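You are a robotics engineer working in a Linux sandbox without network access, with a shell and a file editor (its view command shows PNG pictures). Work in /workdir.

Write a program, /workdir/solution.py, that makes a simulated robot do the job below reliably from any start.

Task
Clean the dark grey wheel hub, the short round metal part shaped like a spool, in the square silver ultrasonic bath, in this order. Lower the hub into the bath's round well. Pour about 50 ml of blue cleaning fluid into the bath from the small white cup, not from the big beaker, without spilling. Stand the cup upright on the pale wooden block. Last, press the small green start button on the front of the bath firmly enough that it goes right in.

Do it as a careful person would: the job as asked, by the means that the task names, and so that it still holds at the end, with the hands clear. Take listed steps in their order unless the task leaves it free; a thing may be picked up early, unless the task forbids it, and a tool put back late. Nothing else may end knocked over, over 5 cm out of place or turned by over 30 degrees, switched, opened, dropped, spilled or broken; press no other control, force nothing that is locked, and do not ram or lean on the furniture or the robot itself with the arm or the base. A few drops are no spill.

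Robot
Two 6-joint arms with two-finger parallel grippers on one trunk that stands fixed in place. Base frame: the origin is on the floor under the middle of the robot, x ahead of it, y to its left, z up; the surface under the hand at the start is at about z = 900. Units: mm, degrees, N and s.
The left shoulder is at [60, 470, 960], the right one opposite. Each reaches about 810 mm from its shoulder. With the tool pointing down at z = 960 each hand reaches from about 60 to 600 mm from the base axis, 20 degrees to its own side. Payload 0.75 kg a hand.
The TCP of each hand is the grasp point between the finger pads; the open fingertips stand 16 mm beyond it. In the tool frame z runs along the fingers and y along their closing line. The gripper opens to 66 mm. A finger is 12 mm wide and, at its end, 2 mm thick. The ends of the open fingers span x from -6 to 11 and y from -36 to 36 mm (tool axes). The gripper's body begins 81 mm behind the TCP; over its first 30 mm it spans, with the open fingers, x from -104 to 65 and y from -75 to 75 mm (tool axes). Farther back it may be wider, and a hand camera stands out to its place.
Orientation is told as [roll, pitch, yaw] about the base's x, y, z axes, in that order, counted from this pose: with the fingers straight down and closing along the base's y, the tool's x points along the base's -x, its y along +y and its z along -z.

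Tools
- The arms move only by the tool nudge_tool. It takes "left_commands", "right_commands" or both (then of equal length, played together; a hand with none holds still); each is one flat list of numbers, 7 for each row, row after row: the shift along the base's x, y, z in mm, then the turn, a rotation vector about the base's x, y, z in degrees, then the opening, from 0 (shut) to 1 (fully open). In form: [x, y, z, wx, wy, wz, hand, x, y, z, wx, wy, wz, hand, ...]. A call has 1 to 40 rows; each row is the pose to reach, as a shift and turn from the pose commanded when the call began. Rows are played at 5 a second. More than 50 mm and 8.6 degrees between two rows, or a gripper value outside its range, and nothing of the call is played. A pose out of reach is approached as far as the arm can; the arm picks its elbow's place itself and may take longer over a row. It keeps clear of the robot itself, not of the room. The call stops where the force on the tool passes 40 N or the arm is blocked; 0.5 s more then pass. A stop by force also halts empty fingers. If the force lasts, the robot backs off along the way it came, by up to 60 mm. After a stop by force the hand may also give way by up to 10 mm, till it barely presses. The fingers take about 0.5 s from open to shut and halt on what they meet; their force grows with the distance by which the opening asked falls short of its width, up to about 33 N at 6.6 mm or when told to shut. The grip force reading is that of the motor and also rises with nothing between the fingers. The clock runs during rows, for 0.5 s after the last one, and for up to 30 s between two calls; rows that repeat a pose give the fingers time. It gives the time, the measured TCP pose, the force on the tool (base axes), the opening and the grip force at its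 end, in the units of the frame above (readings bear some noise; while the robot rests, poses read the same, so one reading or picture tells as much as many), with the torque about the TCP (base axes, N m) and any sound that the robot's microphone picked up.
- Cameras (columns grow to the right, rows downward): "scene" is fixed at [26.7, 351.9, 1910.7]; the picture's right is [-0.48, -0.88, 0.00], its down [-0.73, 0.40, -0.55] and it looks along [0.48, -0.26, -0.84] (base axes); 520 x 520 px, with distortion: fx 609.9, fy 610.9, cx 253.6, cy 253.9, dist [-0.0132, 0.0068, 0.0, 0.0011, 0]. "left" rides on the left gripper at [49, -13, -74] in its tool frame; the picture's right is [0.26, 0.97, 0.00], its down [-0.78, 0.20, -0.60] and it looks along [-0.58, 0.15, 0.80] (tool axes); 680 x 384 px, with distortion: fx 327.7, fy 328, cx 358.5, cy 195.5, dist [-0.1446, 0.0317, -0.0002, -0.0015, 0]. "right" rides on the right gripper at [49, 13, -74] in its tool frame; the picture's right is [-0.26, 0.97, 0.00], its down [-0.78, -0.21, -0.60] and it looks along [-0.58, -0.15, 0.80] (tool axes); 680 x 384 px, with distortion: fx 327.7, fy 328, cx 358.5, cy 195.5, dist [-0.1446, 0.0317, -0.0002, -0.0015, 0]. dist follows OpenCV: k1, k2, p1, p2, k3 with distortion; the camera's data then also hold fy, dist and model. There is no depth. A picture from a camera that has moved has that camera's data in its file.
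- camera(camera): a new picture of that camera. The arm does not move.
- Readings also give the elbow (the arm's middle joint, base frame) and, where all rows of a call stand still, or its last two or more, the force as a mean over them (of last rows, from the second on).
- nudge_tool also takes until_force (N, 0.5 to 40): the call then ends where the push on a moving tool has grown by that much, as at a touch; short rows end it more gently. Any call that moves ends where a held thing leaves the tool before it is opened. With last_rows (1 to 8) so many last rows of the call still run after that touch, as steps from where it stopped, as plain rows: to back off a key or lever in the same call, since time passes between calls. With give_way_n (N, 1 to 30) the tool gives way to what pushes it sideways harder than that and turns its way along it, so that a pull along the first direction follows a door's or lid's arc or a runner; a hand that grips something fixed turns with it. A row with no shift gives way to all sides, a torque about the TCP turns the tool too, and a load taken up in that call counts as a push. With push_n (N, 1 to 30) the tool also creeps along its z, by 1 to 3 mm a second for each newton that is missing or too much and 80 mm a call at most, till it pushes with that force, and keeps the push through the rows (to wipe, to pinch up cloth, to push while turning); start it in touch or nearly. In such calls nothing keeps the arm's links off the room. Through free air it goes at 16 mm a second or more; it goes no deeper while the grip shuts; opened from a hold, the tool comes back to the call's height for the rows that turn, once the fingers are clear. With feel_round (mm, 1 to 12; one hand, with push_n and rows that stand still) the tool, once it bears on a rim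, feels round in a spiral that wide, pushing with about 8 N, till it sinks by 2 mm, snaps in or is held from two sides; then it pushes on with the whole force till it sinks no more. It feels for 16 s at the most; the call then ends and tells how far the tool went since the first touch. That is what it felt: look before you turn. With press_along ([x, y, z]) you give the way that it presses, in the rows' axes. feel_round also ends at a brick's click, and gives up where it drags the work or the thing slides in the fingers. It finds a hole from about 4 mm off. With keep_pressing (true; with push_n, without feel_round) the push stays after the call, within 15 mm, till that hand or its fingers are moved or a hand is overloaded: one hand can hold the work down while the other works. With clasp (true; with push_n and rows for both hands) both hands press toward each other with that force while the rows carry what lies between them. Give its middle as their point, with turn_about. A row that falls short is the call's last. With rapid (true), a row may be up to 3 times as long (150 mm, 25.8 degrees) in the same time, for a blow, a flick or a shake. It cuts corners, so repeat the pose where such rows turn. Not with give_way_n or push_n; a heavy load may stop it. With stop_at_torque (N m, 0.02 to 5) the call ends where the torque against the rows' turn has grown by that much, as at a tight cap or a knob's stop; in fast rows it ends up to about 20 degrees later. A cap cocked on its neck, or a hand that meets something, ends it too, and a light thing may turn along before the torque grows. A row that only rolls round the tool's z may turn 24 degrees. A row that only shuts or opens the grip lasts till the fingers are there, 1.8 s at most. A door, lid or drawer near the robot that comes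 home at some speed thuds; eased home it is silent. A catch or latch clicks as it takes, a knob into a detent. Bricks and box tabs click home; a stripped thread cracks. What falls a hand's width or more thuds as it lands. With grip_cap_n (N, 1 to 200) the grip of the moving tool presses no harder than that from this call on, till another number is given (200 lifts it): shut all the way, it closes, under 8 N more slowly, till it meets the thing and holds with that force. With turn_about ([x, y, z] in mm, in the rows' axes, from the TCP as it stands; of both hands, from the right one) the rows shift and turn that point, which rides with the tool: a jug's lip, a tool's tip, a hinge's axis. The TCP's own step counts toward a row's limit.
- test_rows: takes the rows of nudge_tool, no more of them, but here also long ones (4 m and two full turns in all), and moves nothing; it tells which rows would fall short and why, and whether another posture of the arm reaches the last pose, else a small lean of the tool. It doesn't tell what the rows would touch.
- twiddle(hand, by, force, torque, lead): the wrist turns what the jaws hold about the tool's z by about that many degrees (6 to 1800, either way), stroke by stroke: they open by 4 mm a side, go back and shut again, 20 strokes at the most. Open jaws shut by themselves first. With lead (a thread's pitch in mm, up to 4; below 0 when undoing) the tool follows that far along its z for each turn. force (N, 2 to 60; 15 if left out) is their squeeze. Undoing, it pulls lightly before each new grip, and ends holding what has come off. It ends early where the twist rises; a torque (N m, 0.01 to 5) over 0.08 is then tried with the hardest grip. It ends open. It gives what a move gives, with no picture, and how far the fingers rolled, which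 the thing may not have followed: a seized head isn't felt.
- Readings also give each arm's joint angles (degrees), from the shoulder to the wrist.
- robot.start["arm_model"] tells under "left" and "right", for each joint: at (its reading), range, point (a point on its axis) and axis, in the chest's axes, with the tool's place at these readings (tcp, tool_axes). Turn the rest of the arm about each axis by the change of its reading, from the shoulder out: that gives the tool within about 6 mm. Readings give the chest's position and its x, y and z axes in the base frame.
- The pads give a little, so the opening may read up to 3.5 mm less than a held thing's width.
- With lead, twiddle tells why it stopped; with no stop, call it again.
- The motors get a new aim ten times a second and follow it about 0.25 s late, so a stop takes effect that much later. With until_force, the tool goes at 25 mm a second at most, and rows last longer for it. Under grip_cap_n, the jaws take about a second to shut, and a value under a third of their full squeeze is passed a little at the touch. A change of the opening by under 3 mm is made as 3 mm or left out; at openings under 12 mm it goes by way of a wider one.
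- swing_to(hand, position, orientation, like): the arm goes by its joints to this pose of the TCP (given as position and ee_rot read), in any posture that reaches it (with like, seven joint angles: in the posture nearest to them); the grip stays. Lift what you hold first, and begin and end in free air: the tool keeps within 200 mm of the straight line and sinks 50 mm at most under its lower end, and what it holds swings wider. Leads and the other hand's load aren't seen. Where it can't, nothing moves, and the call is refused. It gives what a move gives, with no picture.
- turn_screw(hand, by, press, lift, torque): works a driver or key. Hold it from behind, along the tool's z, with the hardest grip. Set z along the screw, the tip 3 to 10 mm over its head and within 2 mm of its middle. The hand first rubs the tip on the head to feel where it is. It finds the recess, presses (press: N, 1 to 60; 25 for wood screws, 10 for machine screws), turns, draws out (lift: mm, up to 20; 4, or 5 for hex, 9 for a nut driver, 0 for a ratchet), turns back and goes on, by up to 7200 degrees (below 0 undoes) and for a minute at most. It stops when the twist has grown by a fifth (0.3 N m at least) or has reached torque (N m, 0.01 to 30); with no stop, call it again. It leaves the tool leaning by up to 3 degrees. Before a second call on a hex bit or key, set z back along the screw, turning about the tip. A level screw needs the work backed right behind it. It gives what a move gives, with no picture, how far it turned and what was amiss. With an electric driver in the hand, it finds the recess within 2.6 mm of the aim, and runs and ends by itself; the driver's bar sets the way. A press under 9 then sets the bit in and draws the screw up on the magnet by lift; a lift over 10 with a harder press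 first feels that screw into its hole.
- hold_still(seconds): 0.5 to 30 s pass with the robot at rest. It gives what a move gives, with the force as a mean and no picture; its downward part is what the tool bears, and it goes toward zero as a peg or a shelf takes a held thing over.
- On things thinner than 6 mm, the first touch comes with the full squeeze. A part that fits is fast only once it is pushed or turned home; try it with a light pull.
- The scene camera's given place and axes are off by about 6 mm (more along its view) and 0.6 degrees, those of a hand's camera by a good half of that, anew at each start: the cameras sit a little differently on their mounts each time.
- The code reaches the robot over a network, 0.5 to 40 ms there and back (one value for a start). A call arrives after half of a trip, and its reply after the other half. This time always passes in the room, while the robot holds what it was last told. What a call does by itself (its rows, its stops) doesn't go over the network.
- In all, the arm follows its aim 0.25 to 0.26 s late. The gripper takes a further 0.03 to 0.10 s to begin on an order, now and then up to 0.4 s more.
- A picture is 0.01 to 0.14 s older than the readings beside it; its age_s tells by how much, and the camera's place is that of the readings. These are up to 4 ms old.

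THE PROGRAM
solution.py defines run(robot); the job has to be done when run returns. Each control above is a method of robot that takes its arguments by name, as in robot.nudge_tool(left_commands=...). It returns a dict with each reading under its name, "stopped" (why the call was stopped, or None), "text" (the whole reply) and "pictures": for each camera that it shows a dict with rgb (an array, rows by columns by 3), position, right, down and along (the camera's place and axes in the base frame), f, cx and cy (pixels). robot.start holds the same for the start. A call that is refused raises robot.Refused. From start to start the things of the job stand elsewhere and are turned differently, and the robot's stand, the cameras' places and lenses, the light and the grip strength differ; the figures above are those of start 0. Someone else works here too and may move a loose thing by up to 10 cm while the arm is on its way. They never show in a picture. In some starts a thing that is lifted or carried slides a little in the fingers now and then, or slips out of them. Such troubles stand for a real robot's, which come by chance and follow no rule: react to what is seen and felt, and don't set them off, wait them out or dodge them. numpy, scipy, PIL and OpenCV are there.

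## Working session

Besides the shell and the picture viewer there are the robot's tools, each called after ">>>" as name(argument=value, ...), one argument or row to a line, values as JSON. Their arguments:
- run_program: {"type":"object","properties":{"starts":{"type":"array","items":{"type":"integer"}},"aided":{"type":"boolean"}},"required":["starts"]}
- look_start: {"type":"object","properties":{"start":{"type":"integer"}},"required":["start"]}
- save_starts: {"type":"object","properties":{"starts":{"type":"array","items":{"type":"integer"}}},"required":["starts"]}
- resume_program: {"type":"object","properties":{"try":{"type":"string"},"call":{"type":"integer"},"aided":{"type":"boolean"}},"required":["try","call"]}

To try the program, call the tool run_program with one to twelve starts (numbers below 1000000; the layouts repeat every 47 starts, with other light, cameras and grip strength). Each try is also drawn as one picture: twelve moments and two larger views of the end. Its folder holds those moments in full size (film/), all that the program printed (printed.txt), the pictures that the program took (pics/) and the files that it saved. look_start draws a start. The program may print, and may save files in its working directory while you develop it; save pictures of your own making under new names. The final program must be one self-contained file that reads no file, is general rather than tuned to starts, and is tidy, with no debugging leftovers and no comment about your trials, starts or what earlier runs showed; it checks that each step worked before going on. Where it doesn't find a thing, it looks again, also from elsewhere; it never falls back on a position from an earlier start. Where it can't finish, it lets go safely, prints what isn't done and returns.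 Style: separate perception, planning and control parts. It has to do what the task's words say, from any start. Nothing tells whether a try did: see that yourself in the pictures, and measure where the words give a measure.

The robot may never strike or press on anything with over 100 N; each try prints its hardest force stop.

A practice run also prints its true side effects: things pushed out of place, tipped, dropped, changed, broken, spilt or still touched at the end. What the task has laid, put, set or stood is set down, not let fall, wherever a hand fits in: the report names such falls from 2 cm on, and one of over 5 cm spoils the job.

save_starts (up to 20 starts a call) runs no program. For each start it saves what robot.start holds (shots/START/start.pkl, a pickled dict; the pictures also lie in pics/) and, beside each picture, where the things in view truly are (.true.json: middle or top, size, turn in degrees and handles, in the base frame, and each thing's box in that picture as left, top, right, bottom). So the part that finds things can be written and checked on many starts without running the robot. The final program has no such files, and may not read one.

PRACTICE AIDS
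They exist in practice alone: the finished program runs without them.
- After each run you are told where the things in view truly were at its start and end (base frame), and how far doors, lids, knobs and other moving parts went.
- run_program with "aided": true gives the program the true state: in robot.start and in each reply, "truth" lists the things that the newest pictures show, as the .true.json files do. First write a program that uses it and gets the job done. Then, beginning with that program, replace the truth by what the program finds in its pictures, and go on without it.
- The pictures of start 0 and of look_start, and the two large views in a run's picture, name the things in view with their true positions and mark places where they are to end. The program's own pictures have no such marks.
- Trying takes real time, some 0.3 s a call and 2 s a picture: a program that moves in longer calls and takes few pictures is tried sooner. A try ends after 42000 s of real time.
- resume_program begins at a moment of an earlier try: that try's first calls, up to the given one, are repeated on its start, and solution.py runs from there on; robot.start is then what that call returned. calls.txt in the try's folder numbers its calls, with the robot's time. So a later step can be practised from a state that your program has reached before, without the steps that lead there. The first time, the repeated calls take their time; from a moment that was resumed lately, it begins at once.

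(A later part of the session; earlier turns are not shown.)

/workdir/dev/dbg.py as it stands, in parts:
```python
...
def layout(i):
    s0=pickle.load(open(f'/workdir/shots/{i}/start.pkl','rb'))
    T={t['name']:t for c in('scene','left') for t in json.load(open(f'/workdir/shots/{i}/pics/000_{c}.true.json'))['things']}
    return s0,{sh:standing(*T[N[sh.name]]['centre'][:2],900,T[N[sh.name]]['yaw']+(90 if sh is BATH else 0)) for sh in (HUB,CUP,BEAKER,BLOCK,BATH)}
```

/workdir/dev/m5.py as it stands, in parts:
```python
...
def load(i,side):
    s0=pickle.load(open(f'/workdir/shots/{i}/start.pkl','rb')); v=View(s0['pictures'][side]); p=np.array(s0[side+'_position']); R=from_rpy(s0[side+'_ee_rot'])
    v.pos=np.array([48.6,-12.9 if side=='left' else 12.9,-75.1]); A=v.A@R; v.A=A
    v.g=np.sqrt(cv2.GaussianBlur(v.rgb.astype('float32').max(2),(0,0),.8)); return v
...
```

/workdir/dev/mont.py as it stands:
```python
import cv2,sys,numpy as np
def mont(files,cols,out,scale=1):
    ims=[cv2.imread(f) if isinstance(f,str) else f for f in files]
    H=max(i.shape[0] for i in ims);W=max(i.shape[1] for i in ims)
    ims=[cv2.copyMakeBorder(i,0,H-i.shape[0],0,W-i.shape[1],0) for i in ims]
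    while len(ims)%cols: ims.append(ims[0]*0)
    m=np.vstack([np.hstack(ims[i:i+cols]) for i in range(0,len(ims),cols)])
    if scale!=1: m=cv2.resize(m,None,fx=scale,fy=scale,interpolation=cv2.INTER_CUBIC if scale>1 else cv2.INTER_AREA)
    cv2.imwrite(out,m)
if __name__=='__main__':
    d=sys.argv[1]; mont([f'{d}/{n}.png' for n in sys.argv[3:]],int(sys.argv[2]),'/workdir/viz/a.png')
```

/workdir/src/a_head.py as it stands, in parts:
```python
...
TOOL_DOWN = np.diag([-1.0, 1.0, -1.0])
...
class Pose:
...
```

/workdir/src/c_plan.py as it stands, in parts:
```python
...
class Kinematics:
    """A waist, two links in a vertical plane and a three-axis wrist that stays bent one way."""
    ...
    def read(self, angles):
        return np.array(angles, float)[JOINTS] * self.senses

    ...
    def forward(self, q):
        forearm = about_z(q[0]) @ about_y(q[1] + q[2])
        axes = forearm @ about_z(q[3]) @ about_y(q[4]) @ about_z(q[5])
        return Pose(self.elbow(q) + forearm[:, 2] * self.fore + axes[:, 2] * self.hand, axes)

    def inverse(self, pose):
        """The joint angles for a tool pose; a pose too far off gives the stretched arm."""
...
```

```bash
cd /workdir && cat dev/dbg.py dev/t_plan.py dev/t_scene.py dev/mk.sh; cat dev/base.py; cat dev/mv.py
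```

```text
import sys,json,pickle,time
sys.path.insert(0,'/workdir/dev')
from mont import mont
exec(open('/workdir/src/a_head.py').read()+open('/workdir/src/b_percep.py').read())
np.set_printoptions(linewidth=200,suppress=True)
N={'hub':'wheel hub with a proud bearing','cup':'degreaser cup','beaker':'beaker of cleaning fluid','block':'pine offcut','bath':'ultrasonic bath'}
def draw(v,outline_of,pose,size=380,crop=True,gamma=1):
    o=outline_of(pose.local(v.pose.at)); px,n=trace(v,pose,o); off,st=nearest_edges(v,px,n,o[:,6].astype(int),2); ok=(abs(off)<1)&(st>FAINT_EDGE); sh=v.shows(px)
    im=(255*(v.rgb[...,::-1]/255)**gamma).astype('uint8')
    if crop and sh.any():
        c=(px[sh].max(0)+px[sh].min(0))/2; h=(px[sh].max(0)-px[sh].min(0)).max()*.65; s=size/2/h; M=np.array([[s,0,size/2-s*c[0]],[0,s,size/2-s*c[1]]])
        im=cv2.warpAffine(im,M,(size,size),flags=cv2.INTER_CUBIC); px=px@M[:,:2].T+M[:,2]
    im=im.copy()
    for p,k,s in zip(px,ok,sh): cv2.circle(im,(int(p[0]*16),int(p[1]*16)),20,(255,128,0) if not s else (0,255,0) if k else (0,0,255),-1,cv2.LINE_AA,4)
    return im
exec(open('/workdir/src/c_plan.py').read())
def layout(i):
    s0=pickle.load(open(f'/workdir/shots/{i}/start.pkl','rb'))
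    T={t['name']:t for c in('scene','left') for t in json.load(open(f'/workdir/shots/{i}/pics/000_{c}.true.json'))['things']}
    return s0,{sh:standing(*T[N[sh.name]]['centre'][:2],900,T[N[sh.name]]['yaw']+(90 if sh is BATH else 0)) for sh in (HUB,CUP,BEAKER,BLOCK,BATH)}
exec(open('/workdir/dev/dbg.py').read())
for i in map(int,sys.argv[1:]):
    s0,th=layout(i); K=Kinematics(s0,'left'); t0=time.time()
    tilt=plan_hub_tilt(K,th[BATH]); g=hub_grip(0,tilt); val,way=plan_well(K,th[BATH],g); hub=way[-1]@g.inverse()
    h=plan_hub_grip(K,th,tilt); o=f'{i:2d} D{K.distance(th[BATH].at):.0f} tilt {tilt} near {length((hub.at-th[BATH].at)[:2]):.0f} lean {hub.lean:.0f}/{(way[0]@g.inverse()).lean:.0f} hand {min(gaps(BATH,th[BATH],hand_points(p,43)).min() for p in way):.0f} sw {h-K.heading(th[HUB].at):.0f} cl {clearance(arm_points(K,on(th[HUB],hub_grip(h,tilt)),66),th,[HUB]):.0f}'
    del th[HUB]; h,side=plan_cup_grip(K,th); o+=f' | cup sw {h-K.heading(th[CUP].at):.0f} cl {clearance(arm_points(K,on(th[CUP],cup_grip(h)),66),th,[CUP]):.0f}'
    p=plan_pour(K,th[BATH],cup_grip(0),side,28,80); o+=' | pour '+('None' if p is None else f'{length((p.spot-th[BATH].at)[:2]):.0f} sw {p.heading-K.heading(th[BATH].at):.0f} {p.veer}')
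    r=plan_stand(K,th,cup_grip(0),side,block_spots(th[BLOCK]))
    if r: c=r[1]@cup_grip(0).inverse(); o+=f' | blk {th[BLOCK].local(c.at)[:2].round()} lean {c.lean:.0f}'
    else: o+=' | blk None'
    th[CUP]=Pose(th[BLOCK].at+34*UP,np.eye(3)); h=plan_press(K,th); o+=' | press '+('None' if h is None else f'{h-bearing_of(th[BATH].axes[:,0]):.0f} cl {clearance(arm_points(K,press_pose(th[BATH],h),66),th,[BATH]):.0f} q5 {K.inverse(press_pose(th[BATH],h))[4]:.0f}')
    print(o)
print(time.time()-t0, K.crank,K.upper,K.fore,K.hand, K.forward(K.read(s0['left_joint angles'])).at,s0['left_position'])
import sys,json,pickle,time
exec(open('/workdir/src/a_head.py').read()+open('/workdir/src/b_percep.py').read())
np.set_printoptions(linewidth=200,suppress=True)
N={'hub':'wheel hub with a proud bearing','cup':'degreaser cup','beaker':'beaker of cleaning fluid','block':'pine offcut','bath':'ultrasonic bath'}
reg={'hub':((180,-120),(560,420)),'cup':((180,-150),(640,420)),'beaker':((250,130),(640,620)),'block':((180,-330),(640,220)),'bath':((470,-60),(820,420))}
for i in map(int,sys.argv[1:]):
    s0=pickle.load(open(f'/workdir/shots/{i}/start.pkl','rb')); v=View(s0['pictures']['scene'])
    T={t['name']:t for c in('scene','left') for t in json.load(open(f'/workdir/shots/{i}/pics/000_{c}.true.json'))['things']}
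    o=f'{i:2d}'; t0=time.time()
    for sh in (HUB,CUP,BEAKER,BLOCK,BATH):
        s=search(v,sh,*reg[sh.name],[BENCH_Z],SCENE_SPREAD); t=T[N[sh.name]]; e=s.pose.at[:2]-t['centre'][:2]
        y='' if len(sh.yaws)==1 else ' y%3d'%((bearing_of(s.pose.axes[:,0])-t['yaw']-(90 if sh is BATH else 0)+90)%180-90)
        o+=' | %s %4d %4d%s %.2f%s'%(sh.name[:3],e[0],e[1],y,s.support,'*' if length(e)>30 else ' ')
    print(o,'%.1fs'%(time.time()-t0))
cd /workdir/dev; (cat base.py; sed -n '2,/^if __name__/p' kin.py | head -n -1; cat mv.py $@) > ../solution.py
import numpy as np, pickle, math, cv2, time
from scipy.spatial.transform import Rotation as Rot
R0=np.diag([-1.,1.,-1.])
def rv(v): return Rot.from_rotvec(np.asarray(v,float),degrees=True).as_matrix()
def rvec(R): return Rot.from_matrix(R).as_rotvec(degrees=True)
def from_rpy(r): return Rot.from_euler('xyz',r,degrees=True).as_matrix()@R0
def to_rpy(R): return Rot.from_matrix(R@R0.T).as_euler('xyz',degrees=True)
def aim(heading,tilt,roll=0): return rv([0,0,heading])@rv([0,-tilt,0])@R0@rv([0,0,roll])
LOG=[]
class Arm:
    def __init__(s,robot,side):
        s.robot,s.side=robot,side
        s.take(robot.start); s.p,s.R=s.mp.copy(),s.mR.copy(); s.g=s.width/66
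    def take(s,r):
        s.r=r; k=s.side
        s.mp=np.array(r[k+'_position']); s.mR=from_rpy(r[k+'_ee_rot']); s.width=r[k+'_width']; s.q=np.array(r[k+'_joint angles']); s.f=np.array(r[k+'_force'])
    def rows(s,poses,**kw):
        for i in range(0,len(poses),40):
            ch=poses[i:i+40]; flat=[]
            for p,R,g in ch: flat+=list(p-s.p)+list(rvec(R@s.R.T))+[g]
            r=s.robot.nudge_tool(**{s.side+'_commands':[float(x) for x in flat]},**kw)
            s.p,s.R,s.g=ch[-1]; s.take(r)
            LOG.append(('move',s.side,s.p,s.R,s.g,{k:v for k,v in r.items() if k!='pictures'},list(r.get('pictures',{}))))
            if r['stopped']: print('STOP',r['stopped']); break
        return r
    def go(s,p=None,R=None,g=None,v=30,w=6,hold=1,**kw):
        p=s.p if p is None else np.array(p,float); R=s.R if R is None else R; g=s.g if g is None else g
        d=rvec(R@s.R.T); n=max(1,int(math.ceil(max(np.linalg.norm(p-s.p)/v,np.linalg.norm(d)/w))))
        poses=[(s.p+(p-s.p)*t,rv(d*t)@s.R,g) for t in np.arange(1,n+1)/n]
        r=s.rows(poses+[poses[-1]]*hold,**kw)
        print(s.side,'t',r['t'],'cmd',s.p.round(1),'err',(s.mp-s.p).round(1),'rot',rvec(s.mR@s.R.T).round(1),'F',s.f,'w',s.width,r[s.side+'_grasp_force'],'q',s.q)
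        return r
def pic(robot,cam,tag=''):
    r=robot.camera(camera=cam); LOG.append(('pic',cam,tag,r)); return r
def truth(r): return {t['name']:t for t in r.get('truth',[])}
def dump(): pickle.dump(LOG,open('log.pkl','wb'))
HUB,BATH,CUP,BLK,BTN='wheel hub with a proud bearing','ultrasonic bath','degreaser cup','pine offcut','ultrasonic bath start button'
SH=np.array([60,470,960.])
def head(p): return math.degrees(math.atan2(p[1]-SH[1],p[0]-SH[0]))
def jq(A): return ik(A.p,A.R,np.delete(A.q,2),np.array([60,470*(1 if A.side=='left' else -1),959.6]),1 if A.side=='left' else -1)
def jgo(A,p,R,seed=None,g=None,v=35,w=7,hold=1,**kw):
    sg=1 if A.side=='left' else -1; sh=np.array([60,470*sg,959.6]); q0=jq(A); p=np.array(p,float)
    q1=ik(p,R,q0 if seed is None else np.array(seed,float),sh,sg); assert q1 is not None,'reach'
    g=A.g if g is None else g
    for n in range(2,200):
        t=np.arange(1,n+1)/n; t=t-np.sin(2*np.pi*t)/(2*np.pi)*0.6
        ps=[(A.p,A.R)]+[fk(q0+(q1-q0)*u,sh,sg) for u in t]
        if all(np.linalg.norm(a[0]-b[0])<v and np.linalg.norm(rvec(a[1]@b[1].T))<w for a,b in zip(ps,ps[1:])): break
    ps=[(a,b,g) for a,b in ps[1:]]
    r=A.rows(ps+[ps[-1]]*hold,**kw); show(A,r); return r
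def show(s,r): print(s.side,'t',r['t'],'cmd',s.p.round(1),'err',(s.mp-s.p).round(1),'rot',rvec(s.mR@s.R.T).round(1),'F',s.f,'w',s.width,r[s.side+'_grasp_force'],'q',s.q,[v for k,v in r.items() if 'reach' in k or 'sound' in k])
def settle(A,p,R,n=2):
    for i in range(n):
        A.go(A.p+(p-A.mp),(R@A.mR.T)@A.R)
def snap(robot,A,cam,tag):
    r=robot.camera(camera=cam); r=dict(r); r['reading']={k:v for k,v in A.r.items() if k not in('pictures','truth','text')}; r['cmd']=(A.p,A.R); LOG.append(('pic',cam,tag,r)); return r
```

View /workdir/start0/pics/000_scene.png

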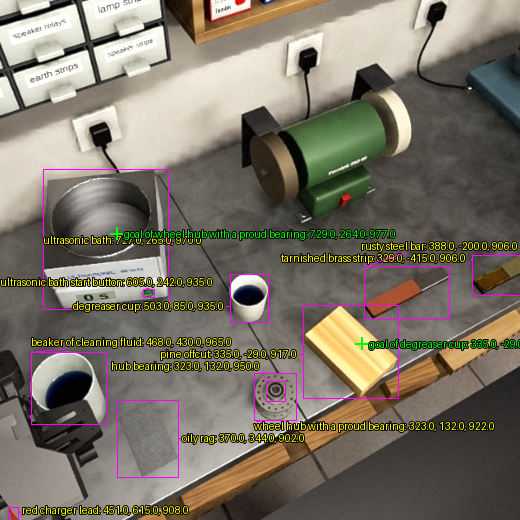

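```bash
cd /workdir && ls runs/005_start0 runs/005_start0/pics && cat runs/005_start0/printed.txt | head -80; cat shots/0/pics/*scene*.true.json | head -c 5000; nproc
```

```text
runs/005_start0:
calls.txt
film
film.png
log.pkl
pics
printed.txt
solution.py

runs/005_start0/pics:
000_left.json
000_left.png
000_right.json
000_right.png
000_scene.json
000_scene.png
002_left.json
002_left.png
005_left.json
005_left.png
007_left.json
007_left.png
012_right.json
012_right.png
013_scene.json
013_scene.png
017_right.json
017_right.png
021_right.json
021_right.png
025_right.json
025_right.png
left t 5.0 cmd [ 474.6  109.7 1038.4] err [-2.1  3.6 -6. ] rot [0.6 0.8 0.2] F [-16.4  14.6  -7. ] w 66.0 0.2 q [40.8 25.   0.  62.3  0.1 73.8  0. ] []
left t 6.9 cmd [ 439.   140.7 1019.9] err [  0.5  -1.2 -15.7] rot [1.2 1.6 0.3] F [ 13.4 -11.6   1.2] w 66.0 0.0 q [ 41.1   5.    0.  105.2  -0.3  26.8   0.6] []
left t 8.5 cmd [ 431.1  147.5 1015. ] err [ -0.7  -2.4 -14.6] rot [ 1.2  1.3 -0.3] F [ 11.2 -10.1  -0.5] w 66.0 0.0 q [ 41.3   1.1   0.  119.6  -1.2   1.2   1.1] []
left t 10.1 cmd [ 431.1  147.5 1115. ] err [  2.   -0.1 -19.9] rot [1.2 1.5 0. ] F [ -1.    0.6 -10.1] w 66.0 0.1 q [ 40.8  -5.5   0.  107.7   0.5  19.8  -0.6]
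left t 13.4 cmd [ 400. -100. 1200.] err [  1.3   0.5 -11.9] rot [ 1.   0.6 -0.1] F [-11.2  18.5  -6.3] w 66.0 0.0 q [58.7 22.2  0.  65.6  5.6 13.5 -5.7] []
right t 17.7 cmd [ 230. -170. 1150.] err [ 1.3  2.5 -5.1] rot [-0.8  0.2 -0.1] F [ 5.3 11.5  7.5] w 66.0 0.0 q [ 69.6 -32.1   0.  119.  -23.9  43.1  29.4] []
left t 27.2 cmd [ 400. -100. 1200.] err [ 1.4 -1.2 -9.5] rot [ 40.  -69.9 -16.6] F [4.3 0.3 2.5] w 66.0 0.1 q [ 58.   22.6   0.   64.5  15.5  14.6 172.3] ['row 2 (row 2: joint 6 at its end (1 is at the shoulder); short by 2.0 mm and 6.0 degrees)']
left t 37.0 cmd [ 400. -100. 1200.] err [  4.2   0.4 -10.6] rot [ 40.8 -66.1 -13.1] F [ 0.8 -2.2  4.1] w 66.0 0.0 q [59.1 22.6  0.  64.7 -3.7 14.2 14.6] []
left t 42.0 cmd [ 400. -100. 1200.] err [  2.3  -2.3 -13.6] rot [ 38.3 -67.6 -13.9] F [ 3.4 -6.4  4.1] w 66.0 0.0 q [ 58.5  22.6   0.   66.2   9.9  11.1 -88.9] []
right t 44.9 cmd [ 330. -280. 1150.] err [-2.3 -1.4 -2.9] rot [ 0.2  0.6 -0.2] F [-10.5   0.8  -8.7] w 66.0 0.0 q [  6.5 -22.2   0.  112.   53.9  77.  -79.6] []
{"time_s": 0.0, "things": [{"name": "wheel hub with a proud bearing", "centre": [323.0, 132.0, 922.0], "size": [68.0, 68.0, 45.0], "yaw": -153.0, "tilt": 0, "foot_top_z": [900.0, 945.0], "box": [254, 373, 296, 420]}, {"name": "ultrasonic bath", "centre": [727.0, 265.0, 970.0], "size": [200.0, 205.0, 140.0], "yaw": -111.0, "tilt": 0, "foot_top_z": [900.0, 1040.0], "box": [43, 169, 168, 309]}, {"name": "degreaser cup", "centre": [503.0, 85.0, 935.0], "size": [68.0, 66.0, 70.0], "yaw": 18.0, "tilt": 0, "foot_top_z": [900.0, 970.0], "box": [230, 274, 268, 322]}, {"name": "pine offcut", "centre": [335.0, -29.0, 917.0], "size": [140.0, 90.0, 34.0], "yaw": 12.0, "tilt": 0, "foot_top_z": [900.0, 934.0], "box": [303, 305, 398, 398]}, {"name": "ultrasonic bath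 start button", "centre": [605.0, 242.0, 935.0], "handles": [[600.0, 243.0, 935.0]], "moves": "slides", "axis": [0.94, -0.35, 0.0], "now": -0.0, "shut_open": [0.0, 4.0], "box": [143, 289, 154, 297]}, {"name": "tarnished brass strip", "centre": [329.0, -415.0, 906.0], "size": [180.0, 30.0, 12.0], "yaw": 90.0, "tilt": 0, "foot_top_z": [900.0, 912.0], "box": [472, 255, 522, 295]}, {"name": "beaker of cleaning fluid", "centre": [468.0, 430.0, 965.0], "size": [96.0, 94.0, 130.0], "yaw": 90.0, "tilt": 0, "foot_top_z": [900.0, 1030.0], "box": [31, 352, 106, 424]}, {"name": "oily rag", "centre": [370.0, 344.0, 902.0], "corners": [[315.0, 383.0, 901.0], [315.0, 319.0, 903.0], [425.0, 317.0, 901.0], [425.0, 381.0, 901.0]], "top_z": 903.0, "own_corners": [[425.0, 317.0, 901.0], [423.0, 317.0, 903.0], [315.0, 319.0, 903.0], [316.0, 319.0, 901.0]], "lies_open": 0.72, "box": [117, 400, 178, 477]}, {"name": "greasy sprocket", "centre": [360.0, -650.0, 901.0], "size": [87.0, 87.0, 3.0], "yaw": 90.0, "tilt": 0, "foot_top_z": [900.0, 903.0]}, {"name": "red charger lead", "centre": [451.0, 615.0, 908.0], "corners": [[313.0, 650.0, 903.0], [312.0, 592.0, 903.0], [642.0, 621.0, 906.0], [658.0, 660.0, 912.0]], "top_z": 946.0, "box": [8, 507, 18, 521]}, {"name": "red charger clip", "centre": [488.0, 660.0, 946.0], "size": [27.0, 28.0, 50.0], "yaw": 90.0, "tilt": 0, "foot_top_z": [921.0, 971.0]}, {"name": "rusty steel bar", "centre": [388.0, -200.0, 906.0], "size": [180.0, 30.0, 12.0], "yaw": -90.0, "tilt": 0, "foot_top_z": [900.0, 912.0], "box": [364, 266, 449, 319]}, {"name": "black charger clip", "centre": [488.0, 740.0, 946.0], "size": [27.0, 28.0, 50.0], "yaw": 90.0, "tilt": 0, "foot_top_z": [921.0, 971.0]}, {"name": "hub bearing", "centre": [323.0, 132.0, 950.0], "moves": "slides", "axis":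 [0.0, 0.0, -1.0], "now": 0.0, "shut_open": [0.0, 9.0], "box": [266, 381, 285, 401]}, {"name": "black charger lead", "centre": [451.0, 785.0, 908.0], "corners": [[314.0, 806.0, 903.0], [313.0, 749.0, 903.0], [658.0, 740.0, 912.0], [641.0, 778.0, 906.0]], "top_z": 946.0}, {"name": "car charger dial", "centre": [647.0, 658.0, 975.0], "handles": [[640.0, 658.0, 975.0]], "moves": "turns", "axis": [1.0, 0.0, 0.0], "pivot": [658.0, 658.0, 975.0], "now": 0.0, "shut_open": [0.0, 140.0]}]}2
```

```bash
cd /workdir && cat > /tmp/k.py <<'E'
exec(open('/workdir/dev/dbg.py').read())
s0,th=layout(0); K=Kinematics(s0,'left'); print(K.limits,K.crank,K.upper,K.fore,K.hand,K.shoulder)
print(s0.keys()); print({k:v for k,v in s0['pictures']['left'].items() if k!='rgb'})
for run in ('003','004'):
  L=pickle.load(open(f'/workdir/runs/{run}_start0/log.pkl','rb'))
  for e in L[:60]:
    if e[0]=='move' and e[1]=='left':
        r=e[5]; q=K.read(r['left_joint angles']); P=Pose(np.array(r['left_position']),Rotation.from_euler('xyz',r['left_ee_rot'],degrees=True).as_matrix()@TOOL_DOWN)
        print(q,(K.inverse(P)-q).round(2),(K.forward(q).at-P.at).round(1))
  print(r.keys()); print(r['text'])
  break
for i in range(0,40,5):
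    s=pickle.load(open(f'/workdir/shots/{i}/start.pkl','rb')); K=Kinematics(s,'left'); print(i,s['chest position'],s['left_position'],s['left_ee_rot'],(K.forward(K.read(s['left_joint angles'])).at-s['left_position']).round(1),round(K.crank,2),round(K.upper,1),round(K.fore,1),round(K.hand,1))
E
python3 /tmp/k.py
```

```text
[[-175.          175.        ]
 [-104.           70.        ]
 [  11.22192954  178.        ]
 [-175.          175.        ]
 [   0.          126.        ]
 [-175.          175.        ]] 11.221929538577225 305.88027069427017 300.00623326857726 199.70445663529895 [ 60.1 469.8 959.6]
dict_keys(['stopped', 'text', 't', 'left_position', 'left_ee_rot', 'left_force', 'left_wrist_torque', 'left_width', 'left_grasp_force', 'left_joint angles', 'left_elbow', 'right_position', 'right_ee_rot', 'right_force', 'right_wrist_torque', 'right_width', 'right_grasp_force', 'right_joint angles', 'right_elbow', 'chest position', 'chest axes', 'pictures', 'arm_model'])
{'position': array([ 252.1,  456.5, 1232.9]), 'right': array([-0.2574,  0.9663,  0.0033]), 'down': array([0.7788, 0.2054, 0.5927]), 'along': array([ 0.5721,  0.1551, -0.8054]), 'f': 327.7, 'cx': 358.5, 'cy': 195.5, 'fy': 328.0, 'dist': array([-0.1446,  0.0317, -0.0002, -0.0015,  0.    ]), 'model': 'radial', 'age_s': 0.032}
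[-35.2  -9.8  82.1  -0.1 108.2  -0.6] [ 0.01  0.05 -0.09  0.09  0.04 -0.09] [-0.4 -0.2 -0.2]
[-52.1  13.8  70.4  -0.   96.7  -0.5] [-0.03 -0.1  -0.03 -0.01  0.03 -0.03] [ 0.3 -0.  -0.9]
[-52.2  14.1  84.2  -0.   81.5  -0.4] [ 0.04 -0.04 -0.01  0.    0.05 -0.06] [-0.1 -0.3 -0.3]
[-52.1 -14.3 128.3   0.6  27.3  -0.5] [-0.06 -0.06 -0.05  0.21  0.01 -0.19] [-0.1  0.2 -0.7]
[-52.5 -28.5 116.7   0.8  53.3  -0.8] [ 0.08 -0.09  0.01 -0.1  -0.02  0.05] [-0.  -0.3 -0.5]
[-42.1  46.7  13.8  -0.9 112.8   0.8] [ 0.03  0.2  -0.46  0.01  0.17 -0.13] [-0.3 -0.1 -0.3]
[-42.6  47.1  14.8  -0.8 112.8   0.3] [ 0.01 -0.08  0.14 -0.02 -0.05 -0.01] [ 0.  -0.1 -0.1]
[-44.3  46.5  18.1   4.5 112.  -38. ] [ 0.   -0.37  0.69  0.06 -0.34 -0.13] [-0.  -0.4 -0.2]
[-41.1  47.   16.6  -5.7 113.4  38.6] [-0.01 -0.56  0.99  0.02 -0.55 -0.07] [ 0.2 -0.  -0.5]
[-41.1  47.   15.2  -5.7 114.2  38.6] [ 0.02  0.5  -1.13 -0.04  0.57 -0.07] [-0.1 -0.1 -0.7]
dict_keys(['stopped', 'text', 't', 'left_position', 'left_ee_rot', 'left_force', 'left_mean force', 'left_wrist_torque', 'left_width', 'left_grasp_force', 'left_joint angles', 'left_elbow', 'right_position', 'right_ee_rot', 'right_force', 'right_mean force', 'right_wrist_torque', 'right_width', 'right_grasp_force', 'right_joint angles', 'right_elbow', "left joints allow a turn about the tool's z of", 'chest position', 'chest axes', 'truth'])
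t: 24.5
left_position: [453.4, 102.9, 1062.8]
left_ee_rot: [-1.6, -6.1, -82.1]
left_force: [-6.6, 5.7, -5.0]
left_mean force: [-0.79, -0.12, -2.22]
left_wrist_torque: [-0.23, -0.28, 0.1]
left_width: 0.0
left_grasp_force: 23.0
left_joint angles: [41.1, 47.0, 0.0, 15.2, 5.7, 114.2, -38.6]
left_elbow: [255.9, 299.0, 1121.1]
right_position: [399.9, -272.0, 1127.4]
right_ee_rot: [1.1, -50.0, 88.6]
right_force: [-13.7, -1.5, -7.5]
right_mean force: [-13.23, -1.57, -7.55]
right_wrist_torque: [-0.15, -0.25, -0.28]
right_width: 66.0
right_grasp_force: 0.1
right_joint angles: [7.5, -3.2, 0.0, 94.5, 49.8, 83.5, -85.3]
right_elbow: [102.0, -464.1, 1262.9]
left joints allow a turn about the tool's z of: [130.0, -210.0]
chest position: [0.1, -0.2, 959.6]
chest axes: [[1.0, 0.0, 0.0], [0.0, 1.0, 0.0], [0.0, 0.0, 1.0]]
0 [0.1, -0.2, 959.6] [300.1, 469.7, 1157.6] [0.1, 0.3, 0.1] [-0.2 -0.4 -0.2] 11.22 305.9 300.0 199.7
5 [-0.1, 0.1, 960.1] [300.7, 470.1, 1157.6] [0.1, 0.4, 0.1] [-0.1 -0.1 -0.2] 11.23 305.9 300.0 199.8
10 [0.2, -0.1, 960.0] [300.4, 470.7, 1157.3] [0.0, 0.4, 0.0] [-0.  0.  0.] 11.22 305.8 300.1 199.7
15 [-0.0, 0.0, 960.0] [300.2, 469.6, 1157.6] [0.1, 0.5, 0.1] [ 0.1  0.3 -0.3] 11.22 305.9 300.0 199.8
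20 [-0.0, -0.1, 960.0] [300.1, 469.4, 1157.3] [0.0, 0.5, 0.1] [-0.1  0.1  0.6] 11.24 305.9 300.0 199.7
25 [-0.1, -0.2, 960.0] [300.4, 470.3, 1157.9] [0.0, 0.4, 0.0] [-0.5 -0.1 -0.1] 11.22 305.8 300.0 199.7
30 [0.1, -0.1, 960.3] [300.5, 470.3, 1157.8] [0.1, 0.3, 0.1] [ 0.3 -0.1  0.3] 11.23 305.8 300.0 199.7
35 [-0.1, 0.1, 959.9] [299.9, 469.5, 1157.2] [0.1, 0.5, 0.1] [-0.2  0.1  0. ] 11.23 305.8 300.0 199.7
```

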